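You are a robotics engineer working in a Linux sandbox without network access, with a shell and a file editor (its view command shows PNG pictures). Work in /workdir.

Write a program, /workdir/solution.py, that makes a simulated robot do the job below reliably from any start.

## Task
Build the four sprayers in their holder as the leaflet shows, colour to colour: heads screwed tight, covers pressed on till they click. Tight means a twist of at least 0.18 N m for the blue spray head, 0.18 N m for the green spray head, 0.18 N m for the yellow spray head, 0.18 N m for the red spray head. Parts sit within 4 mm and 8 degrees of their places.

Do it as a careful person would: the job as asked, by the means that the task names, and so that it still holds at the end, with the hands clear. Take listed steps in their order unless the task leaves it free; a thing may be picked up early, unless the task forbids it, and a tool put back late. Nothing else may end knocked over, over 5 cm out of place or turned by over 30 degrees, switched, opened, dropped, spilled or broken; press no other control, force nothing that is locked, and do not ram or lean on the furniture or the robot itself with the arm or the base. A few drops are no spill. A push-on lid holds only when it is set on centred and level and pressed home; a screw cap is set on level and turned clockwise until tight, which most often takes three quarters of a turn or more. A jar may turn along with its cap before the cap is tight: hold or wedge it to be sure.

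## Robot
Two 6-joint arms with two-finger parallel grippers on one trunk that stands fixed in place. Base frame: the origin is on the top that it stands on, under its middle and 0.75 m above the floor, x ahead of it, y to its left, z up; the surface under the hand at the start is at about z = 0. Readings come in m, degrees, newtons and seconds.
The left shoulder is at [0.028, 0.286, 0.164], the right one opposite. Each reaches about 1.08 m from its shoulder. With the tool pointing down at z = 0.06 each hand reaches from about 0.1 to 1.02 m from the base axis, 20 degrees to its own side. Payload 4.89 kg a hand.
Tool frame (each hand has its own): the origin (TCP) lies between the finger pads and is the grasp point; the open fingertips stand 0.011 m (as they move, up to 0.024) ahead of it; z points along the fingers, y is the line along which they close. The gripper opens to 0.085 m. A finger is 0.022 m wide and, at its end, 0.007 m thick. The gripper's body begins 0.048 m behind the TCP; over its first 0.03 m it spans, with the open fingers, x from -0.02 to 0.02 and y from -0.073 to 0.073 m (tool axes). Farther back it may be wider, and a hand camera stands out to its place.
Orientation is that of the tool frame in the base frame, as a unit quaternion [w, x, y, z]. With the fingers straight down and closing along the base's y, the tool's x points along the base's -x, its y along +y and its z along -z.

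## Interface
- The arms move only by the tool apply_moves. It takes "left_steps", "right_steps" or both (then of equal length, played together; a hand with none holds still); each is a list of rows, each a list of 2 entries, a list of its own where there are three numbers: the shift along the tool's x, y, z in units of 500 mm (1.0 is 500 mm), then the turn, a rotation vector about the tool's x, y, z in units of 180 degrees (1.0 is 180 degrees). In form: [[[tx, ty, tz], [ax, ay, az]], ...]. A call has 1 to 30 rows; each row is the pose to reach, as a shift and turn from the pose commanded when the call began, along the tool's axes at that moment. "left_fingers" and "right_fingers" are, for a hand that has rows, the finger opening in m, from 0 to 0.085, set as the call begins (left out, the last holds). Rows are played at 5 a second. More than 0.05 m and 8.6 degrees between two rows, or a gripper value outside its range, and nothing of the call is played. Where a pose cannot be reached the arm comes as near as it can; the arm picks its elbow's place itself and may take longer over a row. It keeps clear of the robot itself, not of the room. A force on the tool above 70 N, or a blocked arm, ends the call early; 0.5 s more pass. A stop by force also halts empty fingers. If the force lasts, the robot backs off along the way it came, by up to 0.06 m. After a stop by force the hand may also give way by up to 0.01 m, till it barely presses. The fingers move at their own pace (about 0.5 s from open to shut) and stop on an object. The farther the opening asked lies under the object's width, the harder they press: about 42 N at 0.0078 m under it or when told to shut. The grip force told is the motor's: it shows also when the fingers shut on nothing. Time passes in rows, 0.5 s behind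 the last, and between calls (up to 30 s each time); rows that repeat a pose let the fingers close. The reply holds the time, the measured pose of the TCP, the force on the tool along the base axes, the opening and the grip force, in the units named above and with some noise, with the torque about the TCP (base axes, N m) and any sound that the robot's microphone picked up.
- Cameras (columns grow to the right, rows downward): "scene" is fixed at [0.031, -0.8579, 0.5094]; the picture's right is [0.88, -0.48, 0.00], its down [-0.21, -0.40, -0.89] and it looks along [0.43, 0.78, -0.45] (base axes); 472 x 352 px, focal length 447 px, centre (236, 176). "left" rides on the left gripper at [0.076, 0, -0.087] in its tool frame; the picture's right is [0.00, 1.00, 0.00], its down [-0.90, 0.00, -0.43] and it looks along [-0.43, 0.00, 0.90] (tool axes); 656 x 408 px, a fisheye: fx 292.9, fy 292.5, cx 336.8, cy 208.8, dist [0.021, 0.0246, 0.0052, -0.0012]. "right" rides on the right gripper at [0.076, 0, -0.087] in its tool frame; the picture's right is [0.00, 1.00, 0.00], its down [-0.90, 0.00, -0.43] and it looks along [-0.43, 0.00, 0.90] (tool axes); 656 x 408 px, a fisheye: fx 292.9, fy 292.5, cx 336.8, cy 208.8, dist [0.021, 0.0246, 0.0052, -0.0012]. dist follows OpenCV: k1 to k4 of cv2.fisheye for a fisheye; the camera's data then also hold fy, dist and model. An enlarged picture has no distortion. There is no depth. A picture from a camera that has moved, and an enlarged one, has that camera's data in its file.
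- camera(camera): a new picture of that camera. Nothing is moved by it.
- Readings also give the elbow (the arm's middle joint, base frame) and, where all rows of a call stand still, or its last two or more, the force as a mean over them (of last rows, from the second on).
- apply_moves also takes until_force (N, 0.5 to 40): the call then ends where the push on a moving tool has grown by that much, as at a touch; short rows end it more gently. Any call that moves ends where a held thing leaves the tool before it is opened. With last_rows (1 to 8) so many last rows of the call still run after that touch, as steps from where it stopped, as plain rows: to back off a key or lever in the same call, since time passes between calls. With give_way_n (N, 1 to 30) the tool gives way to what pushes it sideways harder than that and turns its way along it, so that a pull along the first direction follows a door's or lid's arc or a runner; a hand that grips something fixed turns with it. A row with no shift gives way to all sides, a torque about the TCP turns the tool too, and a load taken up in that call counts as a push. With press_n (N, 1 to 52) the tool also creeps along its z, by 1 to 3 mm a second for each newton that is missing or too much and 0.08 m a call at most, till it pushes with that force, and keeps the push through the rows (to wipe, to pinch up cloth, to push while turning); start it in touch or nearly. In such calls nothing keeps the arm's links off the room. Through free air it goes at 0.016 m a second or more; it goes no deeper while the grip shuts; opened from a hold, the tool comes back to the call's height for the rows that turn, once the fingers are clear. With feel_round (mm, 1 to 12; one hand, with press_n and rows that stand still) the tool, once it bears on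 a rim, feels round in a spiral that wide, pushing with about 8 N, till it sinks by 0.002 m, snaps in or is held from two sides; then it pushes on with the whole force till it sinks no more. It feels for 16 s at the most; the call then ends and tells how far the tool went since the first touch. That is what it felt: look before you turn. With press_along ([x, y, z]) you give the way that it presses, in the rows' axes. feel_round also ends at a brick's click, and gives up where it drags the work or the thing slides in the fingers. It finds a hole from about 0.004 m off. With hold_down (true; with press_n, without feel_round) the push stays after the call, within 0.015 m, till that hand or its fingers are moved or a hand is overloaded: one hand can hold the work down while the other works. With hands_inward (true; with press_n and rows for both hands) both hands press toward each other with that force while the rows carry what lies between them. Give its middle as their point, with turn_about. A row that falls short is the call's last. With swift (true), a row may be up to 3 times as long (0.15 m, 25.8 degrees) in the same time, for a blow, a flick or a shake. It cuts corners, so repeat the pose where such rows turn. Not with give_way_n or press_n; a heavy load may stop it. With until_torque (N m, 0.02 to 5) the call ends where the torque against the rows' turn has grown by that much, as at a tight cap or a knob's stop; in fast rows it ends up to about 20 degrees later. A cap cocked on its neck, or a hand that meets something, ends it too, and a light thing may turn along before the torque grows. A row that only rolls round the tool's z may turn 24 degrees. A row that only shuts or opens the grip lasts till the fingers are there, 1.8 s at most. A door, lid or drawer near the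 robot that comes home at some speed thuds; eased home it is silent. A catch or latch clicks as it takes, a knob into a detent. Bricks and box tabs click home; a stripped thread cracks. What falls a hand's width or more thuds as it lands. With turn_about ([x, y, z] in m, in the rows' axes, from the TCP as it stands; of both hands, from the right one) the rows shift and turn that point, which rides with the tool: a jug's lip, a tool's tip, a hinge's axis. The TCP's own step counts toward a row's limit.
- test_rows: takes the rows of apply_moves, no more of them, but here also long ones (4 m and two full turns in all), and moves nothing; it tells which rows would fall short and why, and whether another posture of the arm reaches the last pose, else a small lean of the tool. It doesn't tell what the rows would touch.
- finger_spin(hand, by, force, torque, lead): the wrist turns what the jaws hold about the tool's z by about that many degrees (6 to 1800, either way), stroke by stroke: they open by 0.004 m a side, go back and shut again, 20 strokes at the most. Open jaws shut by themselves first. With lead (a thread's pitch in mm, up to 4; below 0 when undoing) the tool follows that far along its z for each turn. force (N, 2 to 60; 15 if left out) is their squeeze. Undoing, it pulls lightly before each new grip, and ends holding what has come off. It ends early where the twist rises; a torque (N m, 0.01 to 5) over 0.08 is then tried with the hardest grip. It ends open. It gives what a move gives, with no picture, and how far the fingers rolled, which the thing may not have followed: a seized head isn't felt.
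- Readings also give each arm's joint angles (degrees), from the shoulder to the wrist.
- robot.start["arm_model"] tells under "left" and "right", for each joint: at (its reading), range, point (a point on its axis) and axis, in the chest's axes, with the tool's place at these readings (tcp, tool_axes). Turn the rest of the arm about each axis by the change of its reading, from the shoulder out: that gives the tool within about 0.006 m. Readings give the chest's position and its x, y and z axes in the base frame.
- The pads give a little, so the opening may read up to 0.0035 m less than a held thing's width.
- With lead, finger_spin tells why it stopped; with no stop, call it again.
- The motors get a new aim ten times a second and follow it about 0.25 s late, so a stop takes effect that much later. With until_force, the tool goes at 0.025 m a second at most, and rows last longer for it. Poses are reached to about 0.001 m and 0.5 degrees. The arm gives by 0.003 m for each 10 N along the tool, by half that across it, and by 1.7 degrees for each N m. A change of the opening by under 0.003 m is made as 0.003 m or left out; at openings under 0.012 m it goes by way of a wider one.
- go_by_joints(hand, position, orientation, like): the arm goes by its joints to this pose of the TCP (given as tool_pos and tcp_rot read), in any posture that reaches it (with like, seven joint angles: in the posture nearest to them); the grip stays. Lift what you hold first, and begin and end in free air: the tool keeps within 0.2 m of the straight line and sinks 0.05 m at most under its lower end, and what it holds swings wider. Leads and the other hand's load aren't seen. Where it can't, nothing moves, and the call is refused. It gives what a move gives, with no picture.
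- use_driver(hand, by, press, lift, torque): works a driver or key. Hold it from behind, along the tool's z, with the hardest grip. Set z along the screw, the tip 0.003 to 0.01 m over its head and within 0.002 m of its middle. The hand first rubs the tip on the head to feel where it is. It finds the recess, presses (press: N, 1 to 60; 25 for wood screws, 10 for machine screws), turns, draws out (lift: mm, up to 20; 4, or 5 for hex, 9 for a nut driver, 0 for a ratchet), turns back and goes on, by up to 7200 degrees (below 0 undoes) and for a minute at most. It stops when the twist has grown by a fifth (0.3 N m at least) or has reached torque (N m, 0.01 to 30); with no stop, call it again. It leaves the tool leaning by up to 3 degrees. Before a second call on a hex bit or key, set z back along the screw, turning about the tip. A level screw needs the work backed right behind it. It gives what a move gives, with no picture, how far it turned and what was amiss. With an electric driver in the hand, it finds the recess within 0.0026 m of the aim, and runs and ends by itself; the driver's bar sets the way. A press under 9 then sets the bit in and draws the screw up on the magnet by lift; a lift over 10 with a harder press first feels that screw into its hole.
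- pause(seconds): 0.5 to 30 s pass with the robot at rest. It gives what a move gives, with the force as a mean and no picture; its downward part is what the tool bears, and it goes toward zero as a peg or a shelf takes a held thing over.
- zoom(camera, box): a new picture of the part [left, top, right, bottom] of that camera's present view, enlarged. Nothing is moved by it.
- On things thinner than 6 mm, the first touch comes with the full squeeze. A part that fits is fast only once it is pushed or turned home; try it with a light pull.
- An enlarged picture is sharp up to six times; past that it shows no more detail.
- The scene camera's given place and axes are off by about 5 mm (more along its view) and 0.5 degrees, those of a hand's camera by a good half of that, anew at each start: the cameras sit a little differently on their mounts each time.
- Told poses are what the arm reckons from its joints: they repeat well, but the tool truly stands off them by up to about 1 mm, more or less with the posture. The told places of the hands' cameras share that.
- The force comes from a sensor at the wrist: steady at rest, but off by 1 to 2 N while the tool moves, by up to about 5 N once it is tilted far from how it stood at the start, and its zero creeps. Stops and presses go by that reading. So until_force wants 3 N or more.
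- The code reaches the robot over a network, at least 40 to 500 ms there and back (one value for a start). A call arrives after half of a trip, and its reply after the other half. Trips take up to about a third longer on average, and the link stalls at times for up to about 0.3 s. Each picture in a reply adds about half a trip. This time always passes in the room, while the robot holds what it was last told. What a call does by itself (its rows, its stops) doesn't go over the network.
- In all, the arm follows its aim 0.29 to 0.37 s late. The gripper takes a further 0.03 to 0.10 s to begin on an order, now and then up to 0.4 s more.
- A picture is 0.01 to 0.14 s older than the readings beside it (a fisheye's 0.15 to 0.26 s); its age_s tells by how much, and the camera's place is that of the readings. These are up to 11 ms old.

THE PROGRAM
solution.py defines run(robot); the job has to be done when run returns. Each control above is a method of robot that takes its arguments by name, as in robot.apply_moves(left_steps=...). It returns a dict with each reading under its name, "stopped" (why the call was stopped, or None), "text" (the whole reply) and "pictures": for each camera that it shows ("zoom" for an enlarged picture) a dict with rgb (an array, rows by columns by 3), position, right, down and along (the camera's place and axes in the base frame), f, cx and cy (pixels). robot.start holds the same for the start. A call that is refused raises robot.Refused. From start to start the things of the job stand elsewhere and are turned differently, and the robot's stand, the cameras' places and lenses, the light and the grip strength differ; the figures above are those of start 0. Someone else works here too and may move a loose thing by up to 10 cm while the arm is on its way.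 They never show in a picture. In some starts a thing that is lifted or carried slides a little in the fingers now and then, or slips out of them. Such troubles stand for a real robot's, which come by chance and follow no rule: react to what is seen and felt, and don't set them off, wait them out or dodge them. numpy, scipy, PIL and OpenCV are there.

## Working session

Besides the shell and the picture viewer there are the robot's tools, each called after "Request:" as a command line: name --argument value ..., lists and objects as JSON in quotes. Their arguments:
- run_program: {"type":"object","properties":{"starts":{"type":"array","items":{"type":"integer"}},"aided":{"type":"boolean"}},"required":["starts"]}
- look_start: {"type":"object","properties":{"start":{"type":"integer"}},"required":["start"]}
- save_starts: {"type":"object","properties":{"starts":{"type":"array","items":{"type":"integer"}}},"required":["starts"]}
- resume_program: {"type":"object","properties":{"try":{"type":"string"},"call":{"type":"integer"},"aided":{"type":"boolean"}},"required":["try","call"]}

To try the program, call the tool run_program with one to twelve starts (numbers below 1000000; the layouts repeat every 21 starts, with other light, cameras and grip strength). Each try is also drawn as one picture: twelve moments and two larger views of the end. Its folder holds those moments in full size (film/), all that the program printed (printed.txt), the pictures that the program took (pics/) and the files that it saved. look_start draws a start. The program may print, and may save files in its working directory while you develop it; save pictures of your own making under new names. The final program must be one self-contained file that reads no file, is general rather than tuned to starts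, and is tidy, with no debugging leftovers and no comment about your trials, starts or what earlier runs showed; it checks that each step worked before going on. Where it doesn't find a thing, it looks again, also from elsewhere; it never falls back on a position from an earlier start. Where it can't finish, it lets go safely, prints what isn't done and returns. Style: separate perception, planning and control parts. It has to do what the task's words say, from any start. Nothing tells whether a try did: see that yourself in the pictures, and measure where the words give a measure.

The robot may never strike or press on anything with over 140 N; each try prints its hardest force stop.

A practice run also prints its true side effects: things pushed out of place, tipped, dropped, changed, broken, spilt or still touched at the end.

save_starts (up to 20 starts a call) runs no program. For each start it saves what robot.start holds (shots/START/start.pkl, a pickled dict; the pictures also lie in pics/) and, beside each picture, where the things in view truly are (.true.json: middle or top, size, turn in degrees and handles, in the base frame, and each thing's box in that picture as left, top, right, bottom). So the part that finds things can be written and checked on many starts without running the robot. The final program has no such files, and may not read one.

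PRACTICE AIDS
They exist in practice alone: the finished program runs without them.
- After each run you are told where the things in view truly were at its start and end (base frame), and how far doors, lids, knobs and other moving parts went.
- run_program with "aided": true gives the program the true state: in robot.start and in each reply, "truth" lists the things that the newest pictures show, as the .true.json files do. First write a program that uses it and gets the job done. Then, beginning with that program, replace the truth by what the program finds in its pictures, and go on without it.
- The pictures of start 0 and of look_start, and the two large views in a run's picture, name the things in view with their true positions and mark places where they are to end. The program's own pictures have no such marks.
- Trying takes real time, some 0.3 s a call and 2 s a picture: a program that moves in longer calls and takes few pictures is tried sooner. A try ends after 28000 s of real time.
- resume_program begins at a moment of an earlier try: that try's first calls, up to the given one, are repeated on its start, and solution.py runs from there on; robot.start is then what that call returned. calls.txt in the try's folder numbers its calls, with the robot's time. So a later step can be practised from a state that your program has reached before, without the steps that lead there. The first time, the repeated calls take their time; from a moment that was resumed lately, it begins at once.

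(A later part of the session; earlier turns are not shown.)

```bash
cd /workdir && cat src/g1_planning.py src/g2_transfer.py
```

```text
# ======================================================================
# Planning
# ======================================================================

# An obstacle: a box about the origin of its pose, with rounded upright edges, grown by pad.
Box = namedtuple("Box", "pose half corner pad", defaults=(0.0, 0.0))

FAR = 0.04          # gaps wider than this are not told apart
TRAVEL_GAP = 0.025  # kept from everything on the way from place to place
LINK_GAP = 0.012    # kept between the arm's links and everything


def block(x, y, z, pad=0.0, frame=np.eye(4)):
    low, high = np.array([x, y, z], float).T
    return Box(frame @ shift(*(low + high) / 2), (high - low) / 2, 0.0, pad)


def boxes_of(shape, pose):
    return [Box(pose @ shift(*solid.centre), solid.half, solid.corner) for solid in shape.solids]


def boxes_round(spheres, pad=0.0):
    return [Box(shift(*sphere[:3]), np.zeros(3), 0.0, sphere[3] + pad) for sphere in spheres]


MAST = [Box(shift(z=0.05), np.array([0.053, 0.053, 0.05]), 0.053, 0.002),
        block((-0.12, 0.088), (-0.03, 0.03), (0.07, 0.105), 0.004),
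        block((-0.02, 0.02), (-0.02, 0.02), (0, 0.9), 0.015, shift(z=0.1) @ turn(Y, -14)),
        block((-0.3, -0.05), (-0.08, 0.08), (0.8, 1.0))]


def room(world):
    """The furniture, and the space that is left alone because it is not looked into."""
    boxes = [*MAST, *world.fixtures, block((-2, 2), (world.wall, 2), (-1, 2)), block((-2, -0.3), (-2, 2), (-1, 2)),
             block((-2, 2), (-2, -0.72), (-1, 0.38))]
    foot = world.leaflet.pose
    if foot is None:
        return boxes + [block((0.45, 2), (-2, 2), (-1, 0.27))]
    across = (-0.212, 0.212)
    return boxes + [block((0, 0.1), across, (0, 0.312), 0.004, foot @ LEAFLET_LEAN),
                    block((0, 0.2), across, (0, 0.004), 0.002, foot),
                    block((0.2, 2), (-2, 2), (-1, 0.28), 0.0, foot)]


def scenery(world, without=()):
    """Everything that an arm has to keep clear of, but for the other arm and the given things."""
    unsure = [block((-0.03, 0.03), (-0.03, 0.03), (0, 2 * part.kind.shape.radius), frame=shift(*part.centre[:2]))
              for part in world.missing if part.last_pose is not None]
    return room(world) + unsure + [box for thing in world.known if thing.kind is not LEAFLET and thing not in without
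                                   for box in boxes_of(thing.kind.shape, thing.pose)]


class Obstacles:
    def __init__(self, boxes):
        poses, self.half, self.corner, self.pad = map(np.array, zip(*boxes))
        self.axes, self.centres = poses[:, :3, :3], poses[:, :3, 3]
        self.extent = np.einsum("bij,bj->bi", np.abs(self.axes), self.half) + self.pad[:, None] + FAR

    def gap(self, spheres):
        """The least distance from each set of spheres (sets x spheres x 4) to any box, at most FAR."""
        centres, radii = spheres[..., :3], spheres[..., 3:]
        low, high = (centres - radii).min(1)[:, None], (centres + radii).max(1)[:, None]
        sets, box = np.nonzero(np.all((low < self.centres + self.extent) & (high > self.centres - self.extent), -1))
        beyond = np.abs((centres[sets] - self.centres[box, None]) @ self.axes[box]) - self.half[box, None]
        corner = self.corner[box, None]
        level = self._outside(beyond[..., 0] + corner, beyond[..., 1] + corner) - corner
        distance = (self._outside(level, beyond[..., 2]) - radii[sets, :, 0]).min(1) - self.pad[box]
        gaps = np.full(len(spheres), FAR)
        np.minimum.at(gaps, sets, distance)
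        return gaps

    @staticmethod
    def _outside(a, b):
        return np.hypot(np.maximum(a, 0), np.maximum(b, 0)) + np.minimum(np.maximum(a, b), 0)


def sphere_gap(a, b):
    """The least distance between two sets of spheres, for each of their leading rows."""
    squares = (a[..., :3] ** 2).sum(-1)[..., None] + (b[..., :3] ** 2).sum(-1)[..., None, :]
    distance = np.sqrt(np.maximum(squares - 2 * a[..., :3] @ np.swapaxes(b[..., :3], -1, -2), 0))
    return (distance - a[..., 3, None] - b[..., None, :, 3]).min((-1, -2))


@lru_cache(maxsize=None)
def skin(kind):
    """Small spheres that cover a part."""
    points = np.concatenate([np.linspace(*solid.hull.edges[:2], 12).reshape(-1, 3) for solid in kind.shape.solids])
    points = points[np.unique(np.round(points / 0.014), axis=0, return_index=True)[1]]
    return np.c_[points, np.full(len(points), 3 * MM)]


def hand_with(opening, kind=None, held=None):
    """The hand as spheres, with a part that it holds at the given pose in the tool frame."""
    hand = hand_spheres(round(opening, 3))
    return hand if kind is None else np.concatenate([hand, carry_spheres(held, skin(kind))])


class Space:
    """Where one arm can be and go among some obstacles."""

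    def __init__(self, linkage, boxes):
        self.linkage, self.obstacles = linkage, Obstacles(boxes)

    def gaps(self, joints, hand, table_pad=0.0):
        """The hand's distance from the nearest thing for each row of joint angles; below zero if a link is too near."""
        upper, fore, wrist = self.linkage.spheres(joints)
        hand = carry_spheres(self.linkage.pose(joints), hand)
        links = np.min([self.obstacles.gap(part) for part in (upper[:, 3:], fore, wrist)], axis=0)
        links = np.min([links, wrist[..., 2].min(1) - 0.06, sphere_gap(wrist, upper),
                        sphere_gap(hand, np.concatenate([upper, fore], 1))], axis=0) - LINK_GAP
        gaps = np.minimum(self.obstacles.gap(hand), (hand[..., 2] - hand[..., 3]).min(1) - table_pad)
        return np.where(links < 0, np.minimum(links, gaps), gaps)

    def along(self, poses, hand, table_pad=0.0):
        """The least gap along a run of tool poses; minus infinity if the arm cannot follow it."""
        joints = self.linkage.solve(poses)
        if not np.all(np.abs(np.diff(joints, axis=0, prepend=joints[:1])) < 40):
            return -np.inf
        return self.gaps(joints, hand, table_pad).min()

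    def rests(self, hand, roll=0.0):
        """The postures in which the arm can wait out of the other one's way."""
        rests = np.array([[pan, lift, bend, lift + bend, 90, roll] for pan in range(-90, 151, 15)
                          for lift, bend in ((0, 85), (-20, 85), (-30, 115), (-5, 50))], float)
        return rests[self.gaps(rests, hand) > TRAVEL_GAP]

    def reach(self, pose, way, hand, gap=4 * MM):
        """How much of a straight way (base axes) the hand can go from a pose, as the pose where it then is."""
        poses = np.array([shift(*way * share) @ pose for share in np.linspace(0, 1, int(np.linalg.norm(way) / 0.015) + 2)])
        joints = self.linkage.solve(poses)
        free = np.logical_and.accumulate(np.all(np.abs(np.diff(joints, axis=0, prepend=joints[:1])) < 15, axis=1))
        gaps = self.gaps(joints[free], hand)
        return poses[max(np.logical_and.accumulate(gaps >= min(gap, gaps[:1].sum() - MM)).sum() - 1, 0)]

    def route(self, start, goal, hand):
        """Joint angles to pass through in straight lines from start to goal, or None."""
        ends = np.array([start, goal])
        return self._search(ends, hand, TRAVEL_GAP) or self._search(ends, hand, TRAVEL_GAP / 2)

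    def _search(self, ends, hand, gap):
        """The shortest way between two postures that keeps a gap from everything, but for near its ends."""
        points, allowed = self.linkage.pose(ends)[:, :3, 3], self.gaps(ends, hand) - 2 * MM

        def free(joints):
            away = np.linalg.norm(self.linkage.pose(joints)[:, None, :3, 3] - points, axis=2)
            return self.gaps(joints, hand) >= np.minimum((allowed + 0.2 * np.maximum(away - 0.02, 0)).min(1), gap)

        def passable(a, b):
            joints = np.linspace(a, b, int(np.abs(a - b).max() / 1.5) + 2)
            return free(joints[2::6]).all() and free(joints).all()

        if passable(*ends):
            return list(ends)
        nodes = self._waypoints(ends)
        nodes = np.concatenate([ends, nodes[free(nodes)]])
        cost = np.linalg.norm((nodes[:, None] - nodes) * [1, 1.5, 1, 0.4, 0.4, 0.2], axis=2) + 15
        known = set()
        for _ in range(600):
            previous = dijkstra(cost, indices=1, return_predecessors=True)[1]
            if previous[0] < 0:
                break
            path = [0]
            while path[-1] != 1:
                path.append(previous[path[-1]])
            for a, b in zip(path, path[1:]):
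                if (a, b) not in known and not passable(nodes[a], nodes[b]):
                    cost[a, b] = cost[b, a] = 0
                    break
                known.add((a, b))
            else:
                return list(nodes[path])
        return None

    def _waypoints(self, ends):
        """Postures worth passing through: above and round both ends, and with the fingers down over the table."""
        ways = [rise * Z for rise in (0.05, 0.12, 0.22)] + [0.07 * Z + 0.09 * side for side in (X, -X, Y, -Y)]
        near = self.linkage.solve([shift(*way) @ pose for pose in self.linkage.pose(ends) for way in ways])
        raised = [end - [0, lift, 0, lift * level, 0, 0] for end in ends for lift in (8, 20) for level in (0, 1)]
        over = self.linkage.solve([pointing_down(x, y, z) for x in (0.2, 0.33, 0.46) for y in np.linspace(-0.45, 0.45, 7)
                                   for z in (0.3, 0.45)])
        over[:, 5] = ends[:, 5].mean()
        nodes = np.concatenate([near, raised, over])
        return nodes[np.all((nodes > self.linkage.LOW) & (nodes < self.linkage.HIGH), axis=1)]


class Workspace(Space):
    """Where one arm can work while the other one waits out of its way."""

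    def __init__(self, world, linkages, linkage, without=()):
        self.world, self.other = world, linkages[linkage is linkages[0]]
        super().__init__(linkage, scenery(world, without) + boxes_round([self.other.column]))

    @cached_property
    def _berths(self):
        return self.other.bulk(Space(self.other, scenery(self.world)).rests(hand_with(0.085)))

    def crowding(self, pose):
        """A cost that grows as the tool at a pose leaves the other arm less room to wait in."""
        gap = sphere_gap(self._berths, self.linkage.bulk(self.linkage.solve(pose))).max(initial=0)
        return 25 * max(0.1 - gap, 0) if gap > 0.055 else np.inf

    def effort(self, poses, wariness=5.0):
        """What it costs to work with the tool at each of some poses, and more where that has given trouble."""
        here, above = (self.linkage.strain(self.linkage.solve(shift(z=rise) @ poses)) for rise in (0, 0.11))
        costs = slant_of(poses) / 25 + here + np.fmin(above, 2)
        for linkage, pose in self.world.shunned:
            if linkage is self.linkage:
                near = np.linalg.norm((poses - pose)[..., :3, 3], axis=-1) < 0.02
                costs[near & (np.linalg.norm((poses - pose)[..., :3, :3], axis=(-1, -2)) < 0.6)] += wariness
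        return costs


def slant_of(poses):
    """How far tool poses lean from straight down."""
    return np.degrees(np.arccos(np.clip(-poses[..., 2, 2], -1, 1)))


def tool_path(linkage, corners):
    """Tool poses, each within one row of the last, along straight lines through joint space."""
    poses = []
    for a, b in zip(corners, corners[1:]):
        fine = linkage.pose(np.linspace(a, b, 41))
        steps = np.array([separation(p, q) for p, q in zip(fine, fine[1:])]) / [0.04, 7.5]
        rows = np.r_[0, np.cumsum(np.maximum(steps.max(1), np.abs(a - b).max() / 40 / 10) + 1e-6)]
        shares = np.interp(np.linspace(0, rows[-1], int(rows[-1]) + 2)[1:], rows, np.linspace(0, 1, 41))
        poses += [*linkage.pose(a + shares[:, None] * (b - a)), fine[-1]]
    return poses


Grip = namedtuple("Grip", "tool width cost")   # tool: the TCP's pose in the part's axes
Pick = namedtuple("Pick", "cost opening")
Transfer = namedtuple("Transfer", "cost linkage part grip opening goal release")

LEAST_GAP = 1.2 * MM
LIFT = 0.065


@lru_cache(maxsize=None)
def grips(kind):
    """All the ways in which the hand fits round a part."""
    found = []
    for pinch in kind.pinches:
        width = pinch.width * MM
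        upright = shift(*np.multiply(pinch.point, MM)) @ pointing_down(0, 0, 0, np.degrees(np.arctan2(-pinch.axis[0], pinch.axis[1])))
        for spin, tilt, (rank, depth) in itertools.product(range(0, 360, 180 if kind.period else 15), range(-170, 181, 10),
                                                           enumerate(pinch.depths)):
            tool = upright @ turn(Z, spin) @ turn(Y, tilt) @ shift(z=depth * MM - fingertip(width))
            found.append(Grip(tool, width, pinch.cost + 0.7 * rank + abs(tilt) / 18))
    part = Obstacles(boxes_of(kind.shape, np.eye(4)))
    return [grip for grip in found if part.gap(carry_spheres(grip.tool, hand_with(grip.width + 3 * MM))[None])[0] > -0.3 * MM]


def tightness(gap):
    return np.inf if gap < LEAST_GAP else 4 * max(1 - gap / 0.01, 0) ** 1.5


def run_of(pose, way):
    return np.array([shift(*way * share) @ pose for share in (0, 0.1, 0.25, 0.45, 0.7, 1)])


def way_out(part, pose):
    """The way from a grip at a pose up to where the fingertips are clear of the part."""
    across = pose[:3, 1]
    up = unit(Z - across * across[2])
    spheres = carry_spheres(pose, hand_with(0.0))
    depth = (carry(part.pose, part.kind.shape.corners) @ up).max() - (spheres[:, :3] @ up - spheres[:, 3]).min()
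    return up * (depth + 0.012)


def widest_opening(space, pose, way, width):
    """The best opening with which the empty hand comes to a grip or leaves it."""
    choices = [Pick(np.inf, 0.085)]
    for cost, room_ in ((0, 0.02), (0.7, 0.013), (2, 0.007)):
        opening = min(width + room_, 0.085)
        if cost < min(choices).cost:
            choices.append(Pick(cost + tightness(space.along(run_of(pose, way), hand_with(opening), -FAR)), opening))
    return min(choices)


def pick_cost(space, part, grip):
    """What it costs to take a part with a grip, and with which opening."""
    pose, hand = part.pose @ grip.tool, hand_with(grip.width)
    spheres = carry_spheres(pose, hand)
    if (spheres[:, 2] - spheres[:, 3]).min() < 1.5 * MM:
        return Pick(np.inf, 0.085)
    coming = widest_opening(space, pose, way_out(part, pose), grip.width)
    if np.isinf(coming.cost):
        return coming
    leaving = 0.3 * tightness(space.along(run_of(pose, LIFT * Z), hand, -FAR))
    return Pick(coming.cost + leaving + space.crowding(pose), coming.opening)


def place_cost(space, pose, width, rise):
    """What it costs to set a part down with the tool at a pose, and how wide the fingers then open."""
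    hand = hand_with(width)
    spheres = carry_spheres(pose, hand)
    if (spheres[:, 2] - spheres[:, 3]).min() < 1.5 * MM:
        return Pick(np.inf, 0.085)
    coming = 0.3 * tightness(space.along(run_of(pose, rise * Z), hand, -FAR))
    if np.isinf(coming):
        return Pick(np.inf, 0.085)
    leaving = widest_opening(space, pose, LIFT * Z, width)
    return Pick(coming + leaving.cost + space.crowding(pose), leaving.opening)


def winding_room(linkage, joints):
    """How far the wrist can still roll clockwise, as seen from above."""
    return linkage.HIGH[5] - 4 - joints[..., 5] * linkage.mirror[1]


def plan_transfer(world, linkages, part, goals, fitting, without=()):
    """The cheapest way to bring a part to one of some goals with one grip, or None."""
    kind, goals, best = part.kind, np.array(goals), None
    usable = [grip for grip in grips(kind) if slant_of(part.pose @ grip.tool) < 62 and abs((part.pose @ grip.tool)[2, 1]) < 0.5]
    if fitting and kind is HEAD:
        usable = [grip for grip in usable if grip.width < 0.03]   # wider fingers would sweep its neighbours as it turns
    if not usable or not len(goals):
        return None
    tools = np.array([grip.tool for grip in usable])
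    for linkage in linkages:
        space = Workspace(world, linkages, linkage, (part, *without))
        starts, ends = part.pose @ tools, goals @ tools[:, None]
        first, last = linkage.solve(starts)[:, None], linkage.solve(ends)
        costs = (np.array([grip.cost for grip in usable]) + space.effort(starts, np.inf))[:, None] + space.effort(ends)
        costs += np.abs(first[..., 5] - last[..., 5]) / 250
        costs[slant_of(ends) > (kind.slant if fitting else 60) + 2] = np.nan
        if fitting and kind is HEAD:
            costs += np.where(winding_room(linkage, last) < 60, 4, 0)
        picks, places = {}, {}
        for k, goal in zip(*np.unravel_index(np.argsort(costs, None), costs.shape)):
            limit = best.cost if best else np.inf
            if not costs[k, goal] < limit:
                break
            if k not in picks:
                picks[k] = pick_cost(space, part, usable[k])
            if costs[k, goal] + picks[k].cost >= limit:
                continue
            key = (ends[k, goal].round(3) + 0.0).tobytes(), usable[k].width
            if key not in places:
                places[key] = place_cost(space, ends[k, goal], usable[k].width, kind.rise if fitting else LIFT)
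            total = costs[k, goal] + picks[k].cost + places[key].cost
            if total < limit:
                best = Transfer(total, linkage, part, usable[k], picks[k].opening, goals[goal], places[key].opening)
    return best


def probes(kind, tool, rings):
    """Offsets from a seat at which to try a part, likeliest first: it is less sure along the fingers' flats than across."""
    grid = [(i + j / 2, j * np.sqrt(0.75)) for i, j in itertools.product(range(-2 * rings, 2 * rings + 1), repeat=2)]
    grid = sorted(grid, key=lambda point: np.hypot(point[0], 1.4 * point[1]))[:3 * rings * (rings + 1) + 1]
    across = unit(tool[:3, 1] * [1, 1, 0])
    return kind.play * np.array(grid) @ [np.cross(across, Z), across]


def way_in(kind, seat, offset):
    """A part's poses on its way down to a seat and a little beyond, close together where it may touch."""
    heights = [kind.entry + 0.01]
    while heights[-1] > -8 * MM:
        near = min(abs(heights[-1] - level) for level in (kind.entry, kind.bears)) < 6 * MM
        heights.append(heights[-1] - (1.5 if near else 4.5) * MM)
    # A tube that hangs askew is guided by the neck once its tip is in, so the hand comes back to the middle.
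    shares = np.minimum(np.divide(heights, kind.entry - 0.02), 1) if kind is TUBE else np.ones(len(heights))
    return [shift(*offset * share + height * Z) @ seat for height, share in zip(heights, shares)]


def plan_release(world, linkages, linkage, part, grip):
    """The way to lay a part that is in the hand on a free spot, or None."""
    space = Workspace(world, linkages, linkage, (part,))
    for goals in layouts(part.kind, free_spots(world, part)):
        ends = np.array(goals).reshape(-1, 4, 4) @ grip.tool
        costs = space.effort(ends)
        for k in np.argsort(costs)[:np.isfinite(costs).sum()]:
            place = place_cost(space, ends[k], grip.width, LIFT)
            if place.cost < 3:
                return Transfer(place.cost, linkage, part, grip, place.opening, goals[k], place.opening)
    return None


def twins(kind, pose):
    """The poses in which a kind looks as it does at the given one."""
    return [pose @ turn(Z, angle) for angle in np.arange(0, 360, kind.period or 15)]


def free_spots(world, part, count=8):
    """Places on the table, best first, that leave room round a part for the hand."""
    grid = np.stack(np.meshgrid(np.arange(0.14, 0.62, 0.02), np.arange(-0.5, 0.5, 0.02)), -1).reshape(-1, 2)
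    reach = part.kind.shape.radius if part.kind is not BOTTLE else 0.04
    columns = balls(np.c_[grid, 0.01 + 0 * grid[:, 0]], np.c_[grid, 0.13 + 0 * grid[:, 0]], 4, reach + 0.015)
    gaps = Obstacles(scenery(world, (part,))).gap(columns)
    scores = np.where(gaps > 0, gaps - 0.06 * np.linalg.norm(grid - [0.3, 0], axis=1), -np.inf)
    spots = []
    while len(spots) < count and np.isfinite(scores.max()):
        spots.append(grid[scores.argmax()])
        scores[np.linalg.norm(grid - spots[-1], axis=1) < 0.1] = -np.inf
    return spots


def layouts(kind, spots):
    """For each way in which a kind can be laid down, upright first, its poses on some spots."""
    return [[shift(*spot) @ resting(kind.shape, down, yaw) for spot in spots for yaw in range(0, 360, 30)]
            for down in kind.rests[kind is TUBE:3]]


def plan_detour(world, linkages, part, seats):
    """The way to lay a part on a free spot from which it can be taken better, or None."""
    rests = layouts(part.kind, free_spots(world, part))
    upright = [] if part.kind is TUBE else rests.pop(0)

    def helps(pose):
        trial = Thing(part.kind, part.colour, pose)
        return any(plan_transfer(world, linkages, trial, goals, goals is seats, (part,)) for goals in (seats, upright))

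    if transfer := plan_transfer(world, linkages, part, upright, False):
        return transfer
    for goals in rests:
        if plan_transfer(world, linkages, part, goals, False):
            if transfer := plan_transfer(world, linkages, part, list(itertools.islice(filter(helps, goals), 6)), False):
                return transfer
    return None


def plan_clearing(world, linkages, part):
    """The way to move aside a loose neighbour that keeps the hand from a part, or None."""
    near = [other for other in world.parts if other is not part and other.pose is not None and not other.fitted
            and np.linalg.norm(other.centre - part.centre) < 0.16]
    for other in sorted(near, key=lambda other: np.linalg.norm(other.centre - part.centre)):
        if plan_transfer(world, linkages, part, [part.pose], fitting=False, without=(other,)):
            for goals in layouts(other.kind, free_spots(world, other)):
                if transfer := plan_transfer(world, linkages, other, goals, False):
                    return transfer
    return None


def plan_vantage(world, linkages, point, eyes):
    """An arm and a posture that give a good view of a point, away from some earlier camera places."""
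    poses = np.array([pointing_down(*point[:2], 0.34, yaw) @ shift(back, side) for yaw in range(0, 360, 30)
                      for back in (-0.1, 0.03, 0.14) for side in (-0.15, 0, 0.15)])
    cameras = poses[:, :3] @ [0.076, 0, -0.087, 1]
    costs = np.abs(np.linalg.norm((cameras - point)[:, :2], axis=1) - 0.12) * 10
    for eye in eyes:
        costs[np.linalg.norm(cameras - eye, axis=1) < 0.14] += 10
    best = np.inf, None, None
    for linkage in linkages:
        joints = linkage.solve(poses)
        valid = np.isfinite(joints[:, 0])
        if valid.any():
            gaps = Workspace(world, linkages, linkage).gaps(joints[valid], hand_with(0.085))
            total = np.where(gaps > TRAVEL_GAP, costs[valid] + linkage.strain(joints[valid]) + np.abs(joints[valid, 5]) / 300
                             + np.linalg.norm(point - linkage.column[:3]), np.inf)
            if total.min() < best[0]:
                best = total.min(), linkage, joints[valid][total.argmin()]
    return best[1:]
```

```bash
cd /workdir && cat src/f_world.py src/e_fit.py
```

```text
def paint(canvas, view, shape, pose, tone, corner=(0, 0), scale=1.0):
    """Draws where a shape shows a tone (or any); the canvas begins at a corner of the view and has its own scale."""
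    eye = carry(inverse(pose), view.pose[:3, 3])

    def polygon(points):
        return cv2.convexHull((((view.project(carry(pose, points)) - corner + 0.5) * scale - 0.5) * 16).astype(np.float32))

    def fill(outline, value):
        if outline is not None:
            cv2.fillConvexPoly(canvas, np.clip(outline, -1e5, 1e5).astype(np.int32), value, shift=4)

    for solid in sorted(shape.opaque, key=lambda solid: -np.linalg.norm(solid.centre - eye)):
        corners = solid.hull.corners
        fill(polygon(corners), int(tone in (None, solid.tone) or (solid.tone == OWN and tone in COLOURS)))
        if solid.sleeve and abs(eye[2] - solid.centre[2]) > solid.half[2]:
            fill(polygon(corners[(corners[:, 2] > solid.centre[2]) == (eye[2] > solid.centre[2])]), 0)
        if solid.hole is not None:
            upper = solid.hole.corners[:, 2] > solid.centre[2]
            fill(cv2.intersectConvexConvex(polygon(solid.hole.corners[upper]), polygon(solid.hole.corners[~upper]))[1], 0)
    return canvas


def disc(radius):
    return cv2.getStructuringElement(cv2.MORPH_ELLIPSE, (2 * int(radius) + 1,) * 2)


def marked_point(kind):
    """The middle of the solids by which a kind is seen."""
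    corners = np.concatenate([solid.hull.corners for solid in kind.shape.solids if solid.tone in kind.tones])
    return (corners.min(0) + corners.max(0)) / 2


def guesses(thing, view, pixel, count=3):
    """The rest poses in which a thing best explains the patch at a pixel, each with its score."""
    kind, tone, mark = thing.kind, thing.tones[0], marked_point(thing.kind)
    point = view.on_level(pixel, 0.03)
    size = max(np.linalg.norm(solid.hull.corners - mark, axis=1).max() for solid in kind.shape.solids if solid.tone in kind.tones)
    radius = np.linalg.norm(view.project(point + size * unit(np.cross(X, point - view.pose[:3, 3]))) - pixel)
    scale, half, slack = min(1.0, 26 / radius), 50, 22
    corner = pixel - (half + slack) / scale
    warp = np.c_[np.eye(2) * scale, (0.5 - corner) * scale - 0.5]
    seen = membership(tone, view.strength(tone)) * view.open
    seen = cv2.warpAffine(cv2.GaussianBlur(seen, (0, 0), 0.4 / scale), warp, (2 * (half + slack),) * 2)
    reach = int(min(slack, 0.8 * radius * scale))
    seen = seen[slack - reach:len(seen) - slack + reach, slack - reach:len(seen) - slack + reach]
    scored = []
    for rank, down in enumerate(kind.rests):
        period = (kind.period or 1) if abs(down[2]) > 0.99 else 180 if kind in (BOTTLE, COVER) else 360
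        for yaw in np.arange(0, period, 12):
            pose = resting(kind.shape, down, yaw, 0.008 if kind is TUBE and rank == 0 else 0.0)
            height = carry(pose, mark)[2]
            placed = shift(*view.on_level(pixel, height) - carry(pose, mark)) @ pose
            inside = paint(np.zeros((2 * half,) * 2, np.uint8), view, kind.shape, placed, tone, corner + slack / scale, scale)
            if inside.sum() < 6:
                continue
            rim = cv2.dilate(inside, disc(3)) - inside
            scores = cv2.matchTemplate(seen, (inside / inside.sum() - rim / rim.sum()).astype(np.float32), cv2.TM_CCORR)
            _, score, _, place = cv2.minMaxLoc(scores)
            moved = view.on_level(pixel + (np.array(place) - reach) / scale, height) - carry(pose, mark)
            scored.append((score - 0.02 * bool(rank), shift(*moved) @ pose))
    best = []
    for score, pose in sorted(scored, key=lambda entry: -entry[0]):
        if len(best) < count and score > 0.3 and all(misfit(kind, pose, other)[1] > 30 for _, other in best):
            best.append((score, pose))
    return best


def nearest_twin(kind, pose, reference):
    """The pose, out of those in which a kind looks the same, that is nearest to a reference."""
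    if kind in (RING, COVER) and pose[:3, 2] @ reference[:3, 2] < 0:
        pose = pose @ shift(z=2 * kind.shape.centre[2]) @ turn(X, 180)
    offset = heading(inverse(pose) @ reference)
    return pose @ turn(Z, offset - (wrapped(offset, kind.period) if kind.period else 0))


def misfit(kind, pose, reference):
    """Distance and angle between two poses of a kind."""
    mark = shift(*marked_point(kind))
    return separation(nearest_twin(kind, pose, reference) @ mark, reference @ mark)


def share(result):
    return result.agreed.sum() / max(result.expected.sum(), 1)


def support(result):
    """How well the pictures bear a fit out: about one for each view that agrees fully."""
    shares = result.agreed / (result.expected + 12)
    return float(np.maximum(2 * shares - 1, -0.35)[result.expected > 25].sum())


def shown_area(thing, pose, view, others):
    """How many pixels of a view show a thing's tone when it is at a pose."""
    eye, mark = view.pose[:3, 3], carry(pose, marked_point(thing.kind))
    if not view.faces(mark):
        return 0
    canvas = np.zeros(view.open[::2, ::2].shape, np.uint8)
    pixels = 2 * np.argwhere(paint(canvas, view, thing.kind.shape, pose, thing.tones[0], scale=0.5) & view.open[::2, ::2])
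    if not len(pixels):
        return 0
    points = eye + view.rays(pixels[::len(pixels) // 30 + 1, ::-1]) * (np.linalg.norm(mark - eye) - 0.01)
    hidden = np.zeros(len(points), bool)
    for other in in_line(thing, pose, view, others):
        hidden |= other.kind.shape.blocks(carry(inverse(other.pose), eye), carry(inverse(other.pose), points))
    return 4 * len(pixels) * (1 - hidden.mean()) ** 2


def best_views(thing, pose, views, others, count=5):
    """The views that show most of a thing at a pose."""
    areas = np.array([shown_area(thing, pose, view, others) for view in views])
    return [views[k] for k in np.argsort(-areas)[:count] if areas[k] > 40]


def level_under(point, things):
    """The height of the plate that a point is over, or of the table."""
    for thing in things:
        if thing.kind in (RACK, STAND):
            plate = thing.kind.shape.solids[0]
            if np.all(np.abs(carry(inverse(thing.pose), point) - plate.centre)[:2] < plate.half[:2]):
                return 2 * plate.half[2]
    return 0.0


def nozzle_first(pose, views):
    """A head's colour looks nearly the same from both ends; this is the pose that has the white nozzle right."""
    plate, nozzle = HEAD.shape.solids[2], HEAD.shape.solids[-1]
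    poses = pose, pose @ shift(2 * plate.centre[0]) @ turn(Z, 180)
    whiteness = np.zeros(2)
    for view in views:
        pixels = view.project(np.array([carry(p, nozzle.centre + 0.5 * (nozzle.hull.corners - nozzle.centre)) for p in poses]))
        if view.shows(pixels).all():
            whiteness += np.sort(view.sample(WHITE, pixels))[:, -12:].mean(1)
    return poses[whiteness.argmax()]


def settle(thing, pose, views, others, reaches=(7, 3.5, 1.5)):
    """Fits a thing that lies about: flat on the table or on a plate, unless leaning fits clearly better."""
    kind = thing.kind
    pivot = shift(*carry(pose, marked_point(kind)))
    pose = fit(thing, pose, views, others, pivot, leeway((10, 10, 2), (0.01, 0.01, 15)), reaches[:-1]).pose
    if kind is HEAD:
        pose = nozzle_first(pose, views)
    level = level_under(pose[:3, 3], others) if kind.pinches else 0.0
    lowered = shift(z=level - carry(pose, kind.shape.corners)[:, 2].min()) @ pose
    flat = fit(thing, lowered, views, others, pivot, leeway((10, 10, 0.01), (0.01, 0.01, 15)), reaches[-2:])
    if 0.25 < share(flat) < 0.92 and kind.pinches and len(views) > 1:
        leaning = fit(thing, pose, views, others, pivot, leeway((10, 10, 6), (10, 10, 15)), (6, *reaches[-2:]))
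        if share(leaning) > share(flat) + 0.08 and carry(leaning.pose, kind.shape.corners)[:, 2].min() > -3 * MM:
            return leaning
    return flat


def closeness(thing, pose, view):
    """How exactly a thing's outline at a pose lies on the borders in a view, from 0 to 1."""
    outlines = outlines_of(thing, pose, [view], (), 1.5 * MM)
    return np.concatenate([[0], *(o.found * tukey(o.errors(pose), 0.7 * MM + 1 / o.scale) for o in outlines)]).mean()


def fit_in_hand(part, tool, view):
    """The pose of a held part: where it was taken if the picture bears that out, else where it has slid to."""
    pivot = tool @ shift(z=0.018)
    kept = fit(part, part.pose, [view], (), pivot, leeway((1.5, 0.7, 0.3), (0.01, 0.3, 0.5)), (4, 2, 1.2, 0.8))
    if part.kind is TUBE or kept.expected.sum() < 20:
        return kept.pose
    slid = fit(part, part.pose, [view], (), pivot, leeway((2, 0.7, 4), (0.01, 5, 0.5)), (9, 6, 3, 1.5, 0.8))
    best = slid if closeness(part, slid.pose, view) > closeness(part, kept.pose, view) + 0.05 else kept
    return best.pose if share(best) > 0.35 else None


class World:
    """What is known of the things on the table."""

    def __init__(self, fixtures=()):
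        self.fixtures = fixtures
        self.holder, self.rack, self.stand, self.leaflet = map(Thing, (HOLDER, RACK, STAND, LEAFLET))
        self.parts = [Thing(kind, "" if kind is TUBE else colour) for kind in STEPS for colour in COLOURS]
        self.wall = 0.53    # no part of an arm may go farther to the left
        self.shunned = []   # arms with tool poses at which they have had trouble

    @property
    def known(self):
        return [thing for thing in (self.holder, self.rack, self.stand, self.leaflet, *self.parts) if thing.pose is not None]

    @property
    def loose(self):
        return [part for part in self.parts if part.pose is not None and not part.fitted]

    @property
    def missing(self):
        return [thing for thing in (self.stand, self.rack, *self.parts) if thing.pose is None]

    def fitted(self, kind, colour):
        """The part of a kind that is on the sprayer of a colour, or None."""
        return next((part for part in self.parts if part.kind is kind and part.colour == colour and part.fitted), None)

    def seat(self, kind, colour):
        """The pose in which a part of a kind ends on the sprayer of a colour."""
        if kind is COVER:
            return self.fitted(HEAD, colour).pose @ shift(4.05 * MM, 0, COVER.seat - HEAD.seat)
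        return self.holder.pose @ shift((COLOURS.index(colour) - 1.5) * POCKET_PITCH, 0, kind.seat)

    def find_on_seat(self, part, views):
        """Looks whether a part that went missing over its seat is in it or is caught on it."""
        kind = part.kind
        for colour in COLOURS if kind is TUBE else [part.colour]:
            if self.fitted(kind, colour) or (kind is COVER and not self.fitted(HEAD, colour)):
                continue
            seat = self.seat(kind, colour)
            if np.linalg.norm((seat - part.last_pose)[:2, 3]) > 0.03:
                continue
            finds = []
            for height in kind.bears, kind.entry:
                pose = shift(*seat[:3, 3] + height * Z) @ turn(Z, heading(part.last_pose))
                pivot, showing = shift(*carry(pose, marked_point(kind))), best_views(part, pose, views, self.known)
                finds.append(fit(part, pose, showing, self.known, pivot, leeway((3, 3, 2), (3, 3, 5)), (6, 3, 1.5)))
            best = max(finds, key=support)
            if support(best) > 0.5 and share(best) > 0.6:
                home = not kind.bears and misfit(kind, best.pose, seat)[0] < 4 * MM
                part.pose, part.fitted, part.colour = nearest_twin(kind, seat, best.pose) if home else best.pose, home, colour

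    def unexplained(self, view, tone):
        """Patches of a tone over the table that no known thing accounts for."""
        covered = np.zeros(view.open.shape, np.uint8)
        for thing in self.known:
            drawn = None if thing.kind is LEAFLET or tone == GREY or (thing.kind, tone) == (HOLDER, BLACK) else tone
            if drawn in (None, *thing.tones) and view.faces(thing.centre):
                covered |= paint(np.zeros_like(covered), view, thing.kind.shape, thing.pose, drawn)
        mask = cv2.morphologyEx(view.mask(tone).astype(np.uint8), cv2.MORPH_CLOSE, disc(1)) > cv2.dilate(covered, disc(3))
        found = []
        for pixel, area in patches(mask, core=view.strength(tone) > np.interp(0.85, (0, 1), TONE_RAMPS[tone])):
            point = view.on_level(pixel, 0.14 if tone == BLACK else 0.02)
            sight = point - view.pose[:3, 3]
            size = area * (sight @ view.pose[:3, 2]) ** 3 / np.linalg.norm(sight) / view.focal.prod()
            least, most = {GREY: (4000, 40000), BLACK: (120, 900)}.get(tone, (120, 5000))
            if -0.12 < point[0] < 0.76 and -0.72 < point[1] < self.wall + 0.03 and least < size / MM ** 2 < most:
                found.append((pixel, point, size))
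        return found

    def detect(self, views, wanted):
        """Looks for the wanted things among the unexplained patches and notes where they are."""
        for tone in (GREY, *COLOURS, BLACK) * 2:
            tried, finds = [], []
            while missing := {thing.kind: thing for thing in wanted if thing.pose is None and thing.tones[0] == tone}:
                seeds = [(size / np.linalg.norm(point - view.pose[:3, 3]) ** 2, view, pixel) for view in views
                         for pixel, point, size in self.unexplained(view, tone)
                         if not any(view is old and np.linalg.norm(pixel - place) < 8 for old, place in tried)]
                sure = False
                for _, view, pixel in sorted(seeds, key=lambda seed: -seed[0])[:40 - len(tried)]:
                    tried.append((view, pixel))
                    find = self._explain(missing.values(), view, pixel, views)
                    finds += [find] if find else []
                    if sure := bool(find) and support(find[1]) > 1.2 and share(find[1]) > 0.8:
                        break
                finds = [(kind, result) for kind, result in finds if kind in missing and self._vacant(kind, result.pose)]
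                if not finds:
                    break
                kind, result = finds[-1] if sure else max(finds, key=lambda find: support(find[1]))
                missing[kind].pose = result.pose

    def _explain(self, things, seed_view, pixel, views):
        """The kind and fit that best explain a patch, or None."""
        ranked = sorted(((score, thing, pose) for thing in things for score, pose in guesses(thing, seed_view, pixel)),
                        key=lambda entry: -entry[0])
        finds = []
        for score, thing, pose in ranked[:5]:
            if score > ranked[0][0] - 0.2:
                result = settle(thing, pose, best_views(thing, pose, views, self.known), self.known)
                if support(result) > 0.6 and share(result) > 0.6 and (result.agreed > 15).sum() >= 2:
                    finds.append((thing.kind, result))
                    if share(result) > 0.93:
                        break
        return max(finds, key=lambda find: share(find[1]), default=None)

    def _vacant(self, kind, pose):
        mark = carry(pose, marked_point(kind))
        return all(np.linalg.norm(carry(thing.pose, marked_point(thing.kind)) - mark) > 0.018
                   for thing in self.parts if thing.pose is not None)

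    def refit(self, thing, views, spread=None, reaches=(5, 2.5, 1.2)):
        """Fits a known thing anew. True: it is there; False: it is not; None: the views do not tell."""
        if spread is None:
            leaning = 3 * (min(angle_between(thing.pose[:3, :3] @ down, -Z) for down in thing.kind.rests[:3]) > 0.5)
            spread = leeway((4, 4, 0.01), (0.01 + leaning, 0.01 + leaning, 5))
        pivot = shift(*carry(thing.pose, marked_point(thing.kind)))
        result = fit(thing, thing.pose, views, self.known, pivot, spread, reaches)
        if result.expected.sum() < 40:
            return None
        if share(result) < 0.5:
            return False
        thing.pose = result.pose
        return True

    def review(self, views, near, radius):
        """Checks the loose parts near a point, and forgets where those are that have gone."""
        for part in sorted(self.loose, key=lambda part: np.linalg.norm(part.centre - near)):
            if np.linalg.norm((part.centre - near)[:2]) < radius:
                showing = best_views(part, part.pose, views, self.known, 3)
                if showing and self.refit(part, showing) is False:
                    part.forget()

    def find_leaflet(self, views):
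        """Finds the leaflet behind the holder by its print."""
        def on_sheet(lines):
            points = np.concatenate([np.linspace((0, -a, z), (0, -b, z), (b - a) // 16) for a, b, z in lines])
            return carry(LEAFLET_LEAN, points * MM)

        ink, paper = on_sheet(LEAFLET_INK), on_sheet(LEAFLET_PAPER)
        best = shift(*self.holder.pose[:3, 3] + 0.18 * X)
        for step, count in ((0.008, 15), (0.002, 3)):
            steps = np.arange(-count, count + 1) * step
            poses = np.array([best @ shift(x, y) @ turn(Z, yaw) for yaw in np.arange(-5, 6) * step * 250
                              for x in steps[np.abs(steps) < 0.06] for y in steps])
            totals, counts = np.zeros((2, 2, len(poses)))
            for view in views:
                if view.shows(view.project(carry(best, paper))).mean() > 0.4:
                    for k, points in enumerate((ink, paper)):
                        pixels = view.project(points @ np.swapaxes(poses[:, :3, :3], 1, 2) + poses[:, None, :3, 3])
                        shown = view.shows(pixels)
                        totals[k] += (view.sample(PRINT, pixels) * shown).sum(1)
                        counts[k] += shown.sum(1)
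            contrast = np.subtract(*totals / (counts + 10))
            best = poses[contrast.argmax()]
        self.leaflet.pose = best if contrast.max() > 0.2 else None

    def find_wall(self, views):
        """Finds the left edge of the table, along which the wall runs."""
        across = self.holder.pose[1, 3] + np.arange(0.42, 0.9, 0.003)
        grid = np.stack(np.meshgrid(np.linspace(0.15, 0.6, 24), across, 0), -1)[:, :, 0]
        grey, counts = np.zeros((2, len(across)))
        for view in views:
            pixels = view.project(grid)
            shown = view.shows(pixels)
            grey += (membership(GREY, view.sample(GREY, pixels)) * shown).sum(1)
            counts += shown.sum(1)
        beyond = (grey > 0.5 * counts) | (counts < 10)
        self.wall = max(self.wall, across[np.argmax(beyond) if beyond.any() else -1] + 0.012)


def in_line(thing, pose, view, others):
    """The other things that may stand between a view's camera and a thing at a pose."""
    shape, eye = thing.kind.shape, view.pose[:3, 3]
    sight = unit(carry(pose, shape.centre) - eye)
    return [other for other in others if other is not thing and other.pose is not None
            and np.linalg.norm(np.cross(other.centre - eye, sight)) < other.kind.shape.radius + shape.radius]


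def outlines_of(thing, pose, views, others, reach):
    """The thing's outlines at a pose, matched to the pictures."""
    outlines = [Outline(view, thing.kind.shape, pose, tone, in_line(thing, pose, view, others)).match(pose, reach)
                for view in views for tone in thing.tones]
    return [outline for outline in outlines if len(outline.points)]


def evidence(outline, pose, reach):
    """Slopes and errors of an outline's matches, scaled by how far they can be trusted."""
    errors = outline.errors(pose)
    noise = 0.15 * MM + 0.5 / outline.scale
    weights = (outline.found & (errors != 0)) * tukey(errors, reach + 2 * noise) * min(1, 40 / len(errors))
    trust = np.sqrt(weights) / noise
    return outline.slopes(pose) * trust[:, None], errors * trust


def agreement(outline, pose):
    """How many points of an outline the picture bears out."""
    return int((outline.found & (np.abs(outline.errors(pose)) < 0.7 * MM + 1 / outline.scale)).sum())


def leeway(shifts, turns):
    """How far a fit may be expected to move a pose: shifts in mm and turns in degrees."""
    return np.r_[np.multiply(shifts, MM), np.radians(turns)]


ON_SEAT = leeway((2, 2, 0.01), (0.01, 0.01, 3))   # of a part that is fitted

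Fit = namedtuple("Fit", "pose agreed expected")


def fit(thing, pose, views, others, pivot, spread, reaches):
    """Fits a thing's outline to the pictures by moving it, within the spread, in the axes of the pivot."""
    first, moved, outlines = pose, np.zeros(6), []
    for reach in np.multiply(reaches, MM):
        outlines = outlines_of(thing, pose, views, others, reach)
        for narrowing in (1.5, 0.8, 0.5) if outlines else ():
            slopes, errors = map(np.concatenate, zip(*(evidence(o, pose, narrowing * reach) for o in outlines)))
            slopes = slopes @ adjoint(inverse(pose) @ nudged(pivot, moved))
            moved += np.linalg.solve(slopes.T @ slopes + np.diag(spread ** -2), slopes.T @ errors - moved / spread ** 2)
            pose = nudged(pivot, moved) @ inverse(pivot) @ first
    agreed, expected = np.zeros((2, len(views)), int)
    for outline in outlines:
        agreed[views.index(outline.view)] += agreement(outline, pose)
        expected[views.index(outline.view)] += len(outline.points)
    return Fit(pose, agreed, expected)


def table_colour(views):
    """The usual colour of the middle of the table in some views of one camera."""
    grid = np.stack(np.meshgrid(np.linspace(0.1, 0.42, 30), np.linspace(-0.4, 0.4, 60), 0), -1).reshape(-1, 3)
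    samples = []
    for view in views:
        pixels = view.project(grid)
        column, row = pixels[view.shows(pixels)].astype(int).T
        samples.append(log_colour(view.rgb[row, column]))
    samples = np.concatenate(samples)
    return np.median(samples[samples[:, 1] > np.percentile(samples[:, 1], 40)], axis=0)


def spot_holder(views):
    """A rough pose of the holder from patches that lie as its colour strips do, or None."""
    guesses = []
    for view in views:
        marks = [(k, view.on_level(middle, 0.039)) for k, colour in enumerate(COLOURS)
                 for middle, _ in patches(view.mask(colour), 100)]
        for (i, a), (j, b) in itertools.combinations(marks, 2):
            if i < j and abs(np.linalg.norm(b - a) - (j - i) * POCKET_PITCH) < 6 * MM:
                pose = shift(*a) @ turn(Z, np.degrees(np.arctan2(*(b - a)[1::-1])))
                guesses.append(pose @ shift(*-HOLDER.shape.solids[2 + i].centre))
    ends = np.array([carry(pose, [0.2 * X, -0.2 * X]) for pose in guesses])
    votes = [(np.linalg.norm(ends - pair, axis=2).max(1) < 0.015).sum() for pair in ends]
    return guesses[np.argmax(votes)] if max(votes, default=0) >= 5 else None


def calibrate(lens, views, holder, others=()):
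    """Finds how a camera truly sits on its hand, together with the holder's pose, from the colour strips."""
    spread = np.r_[leeway((4, 4, 4), (0.6, 0.6, 0.6)), leeway((50, 50, 0.01), (0.001, 0.001, 10))]
    for reach in np.array([9, 6, 3, 1.5, 1.5]) * MM:
        outlines = outlines_of(holder, holder.pose, views, others, reach)
        for narrowing in (1.5, 0.8, 0.5):
            rows, errors = [], []
            for outline in outlines:
                slopes, error = evidence(outline, holder.pose, narrowing * reach)
                rows.append(np.c_[-slopes @ adjoint(inverse(holder.pose) @ outline.view.pose), slopes])
                errors.append(error)
            rows, errors = np.concatenate(rows), np.concatenate(errors)
            moved = np.r_[lens.correction[:3, 3], np.radians(rotation_vector(lens.correction)), np.zeros(6)]
            step = np.linalg.solve(rows.T @ rows + np.diag(spread ** -2), rows.T @ errors - moved / spread ** 2)
            lens.correction, holder.pose = nudged(lens.correction, step[:6]), nudged(holder.pose, step[6:])
    return sum(agreement(outline, holder.pose) for outline in outlines) / sum(len(outline.points) for outline in outlines)
```

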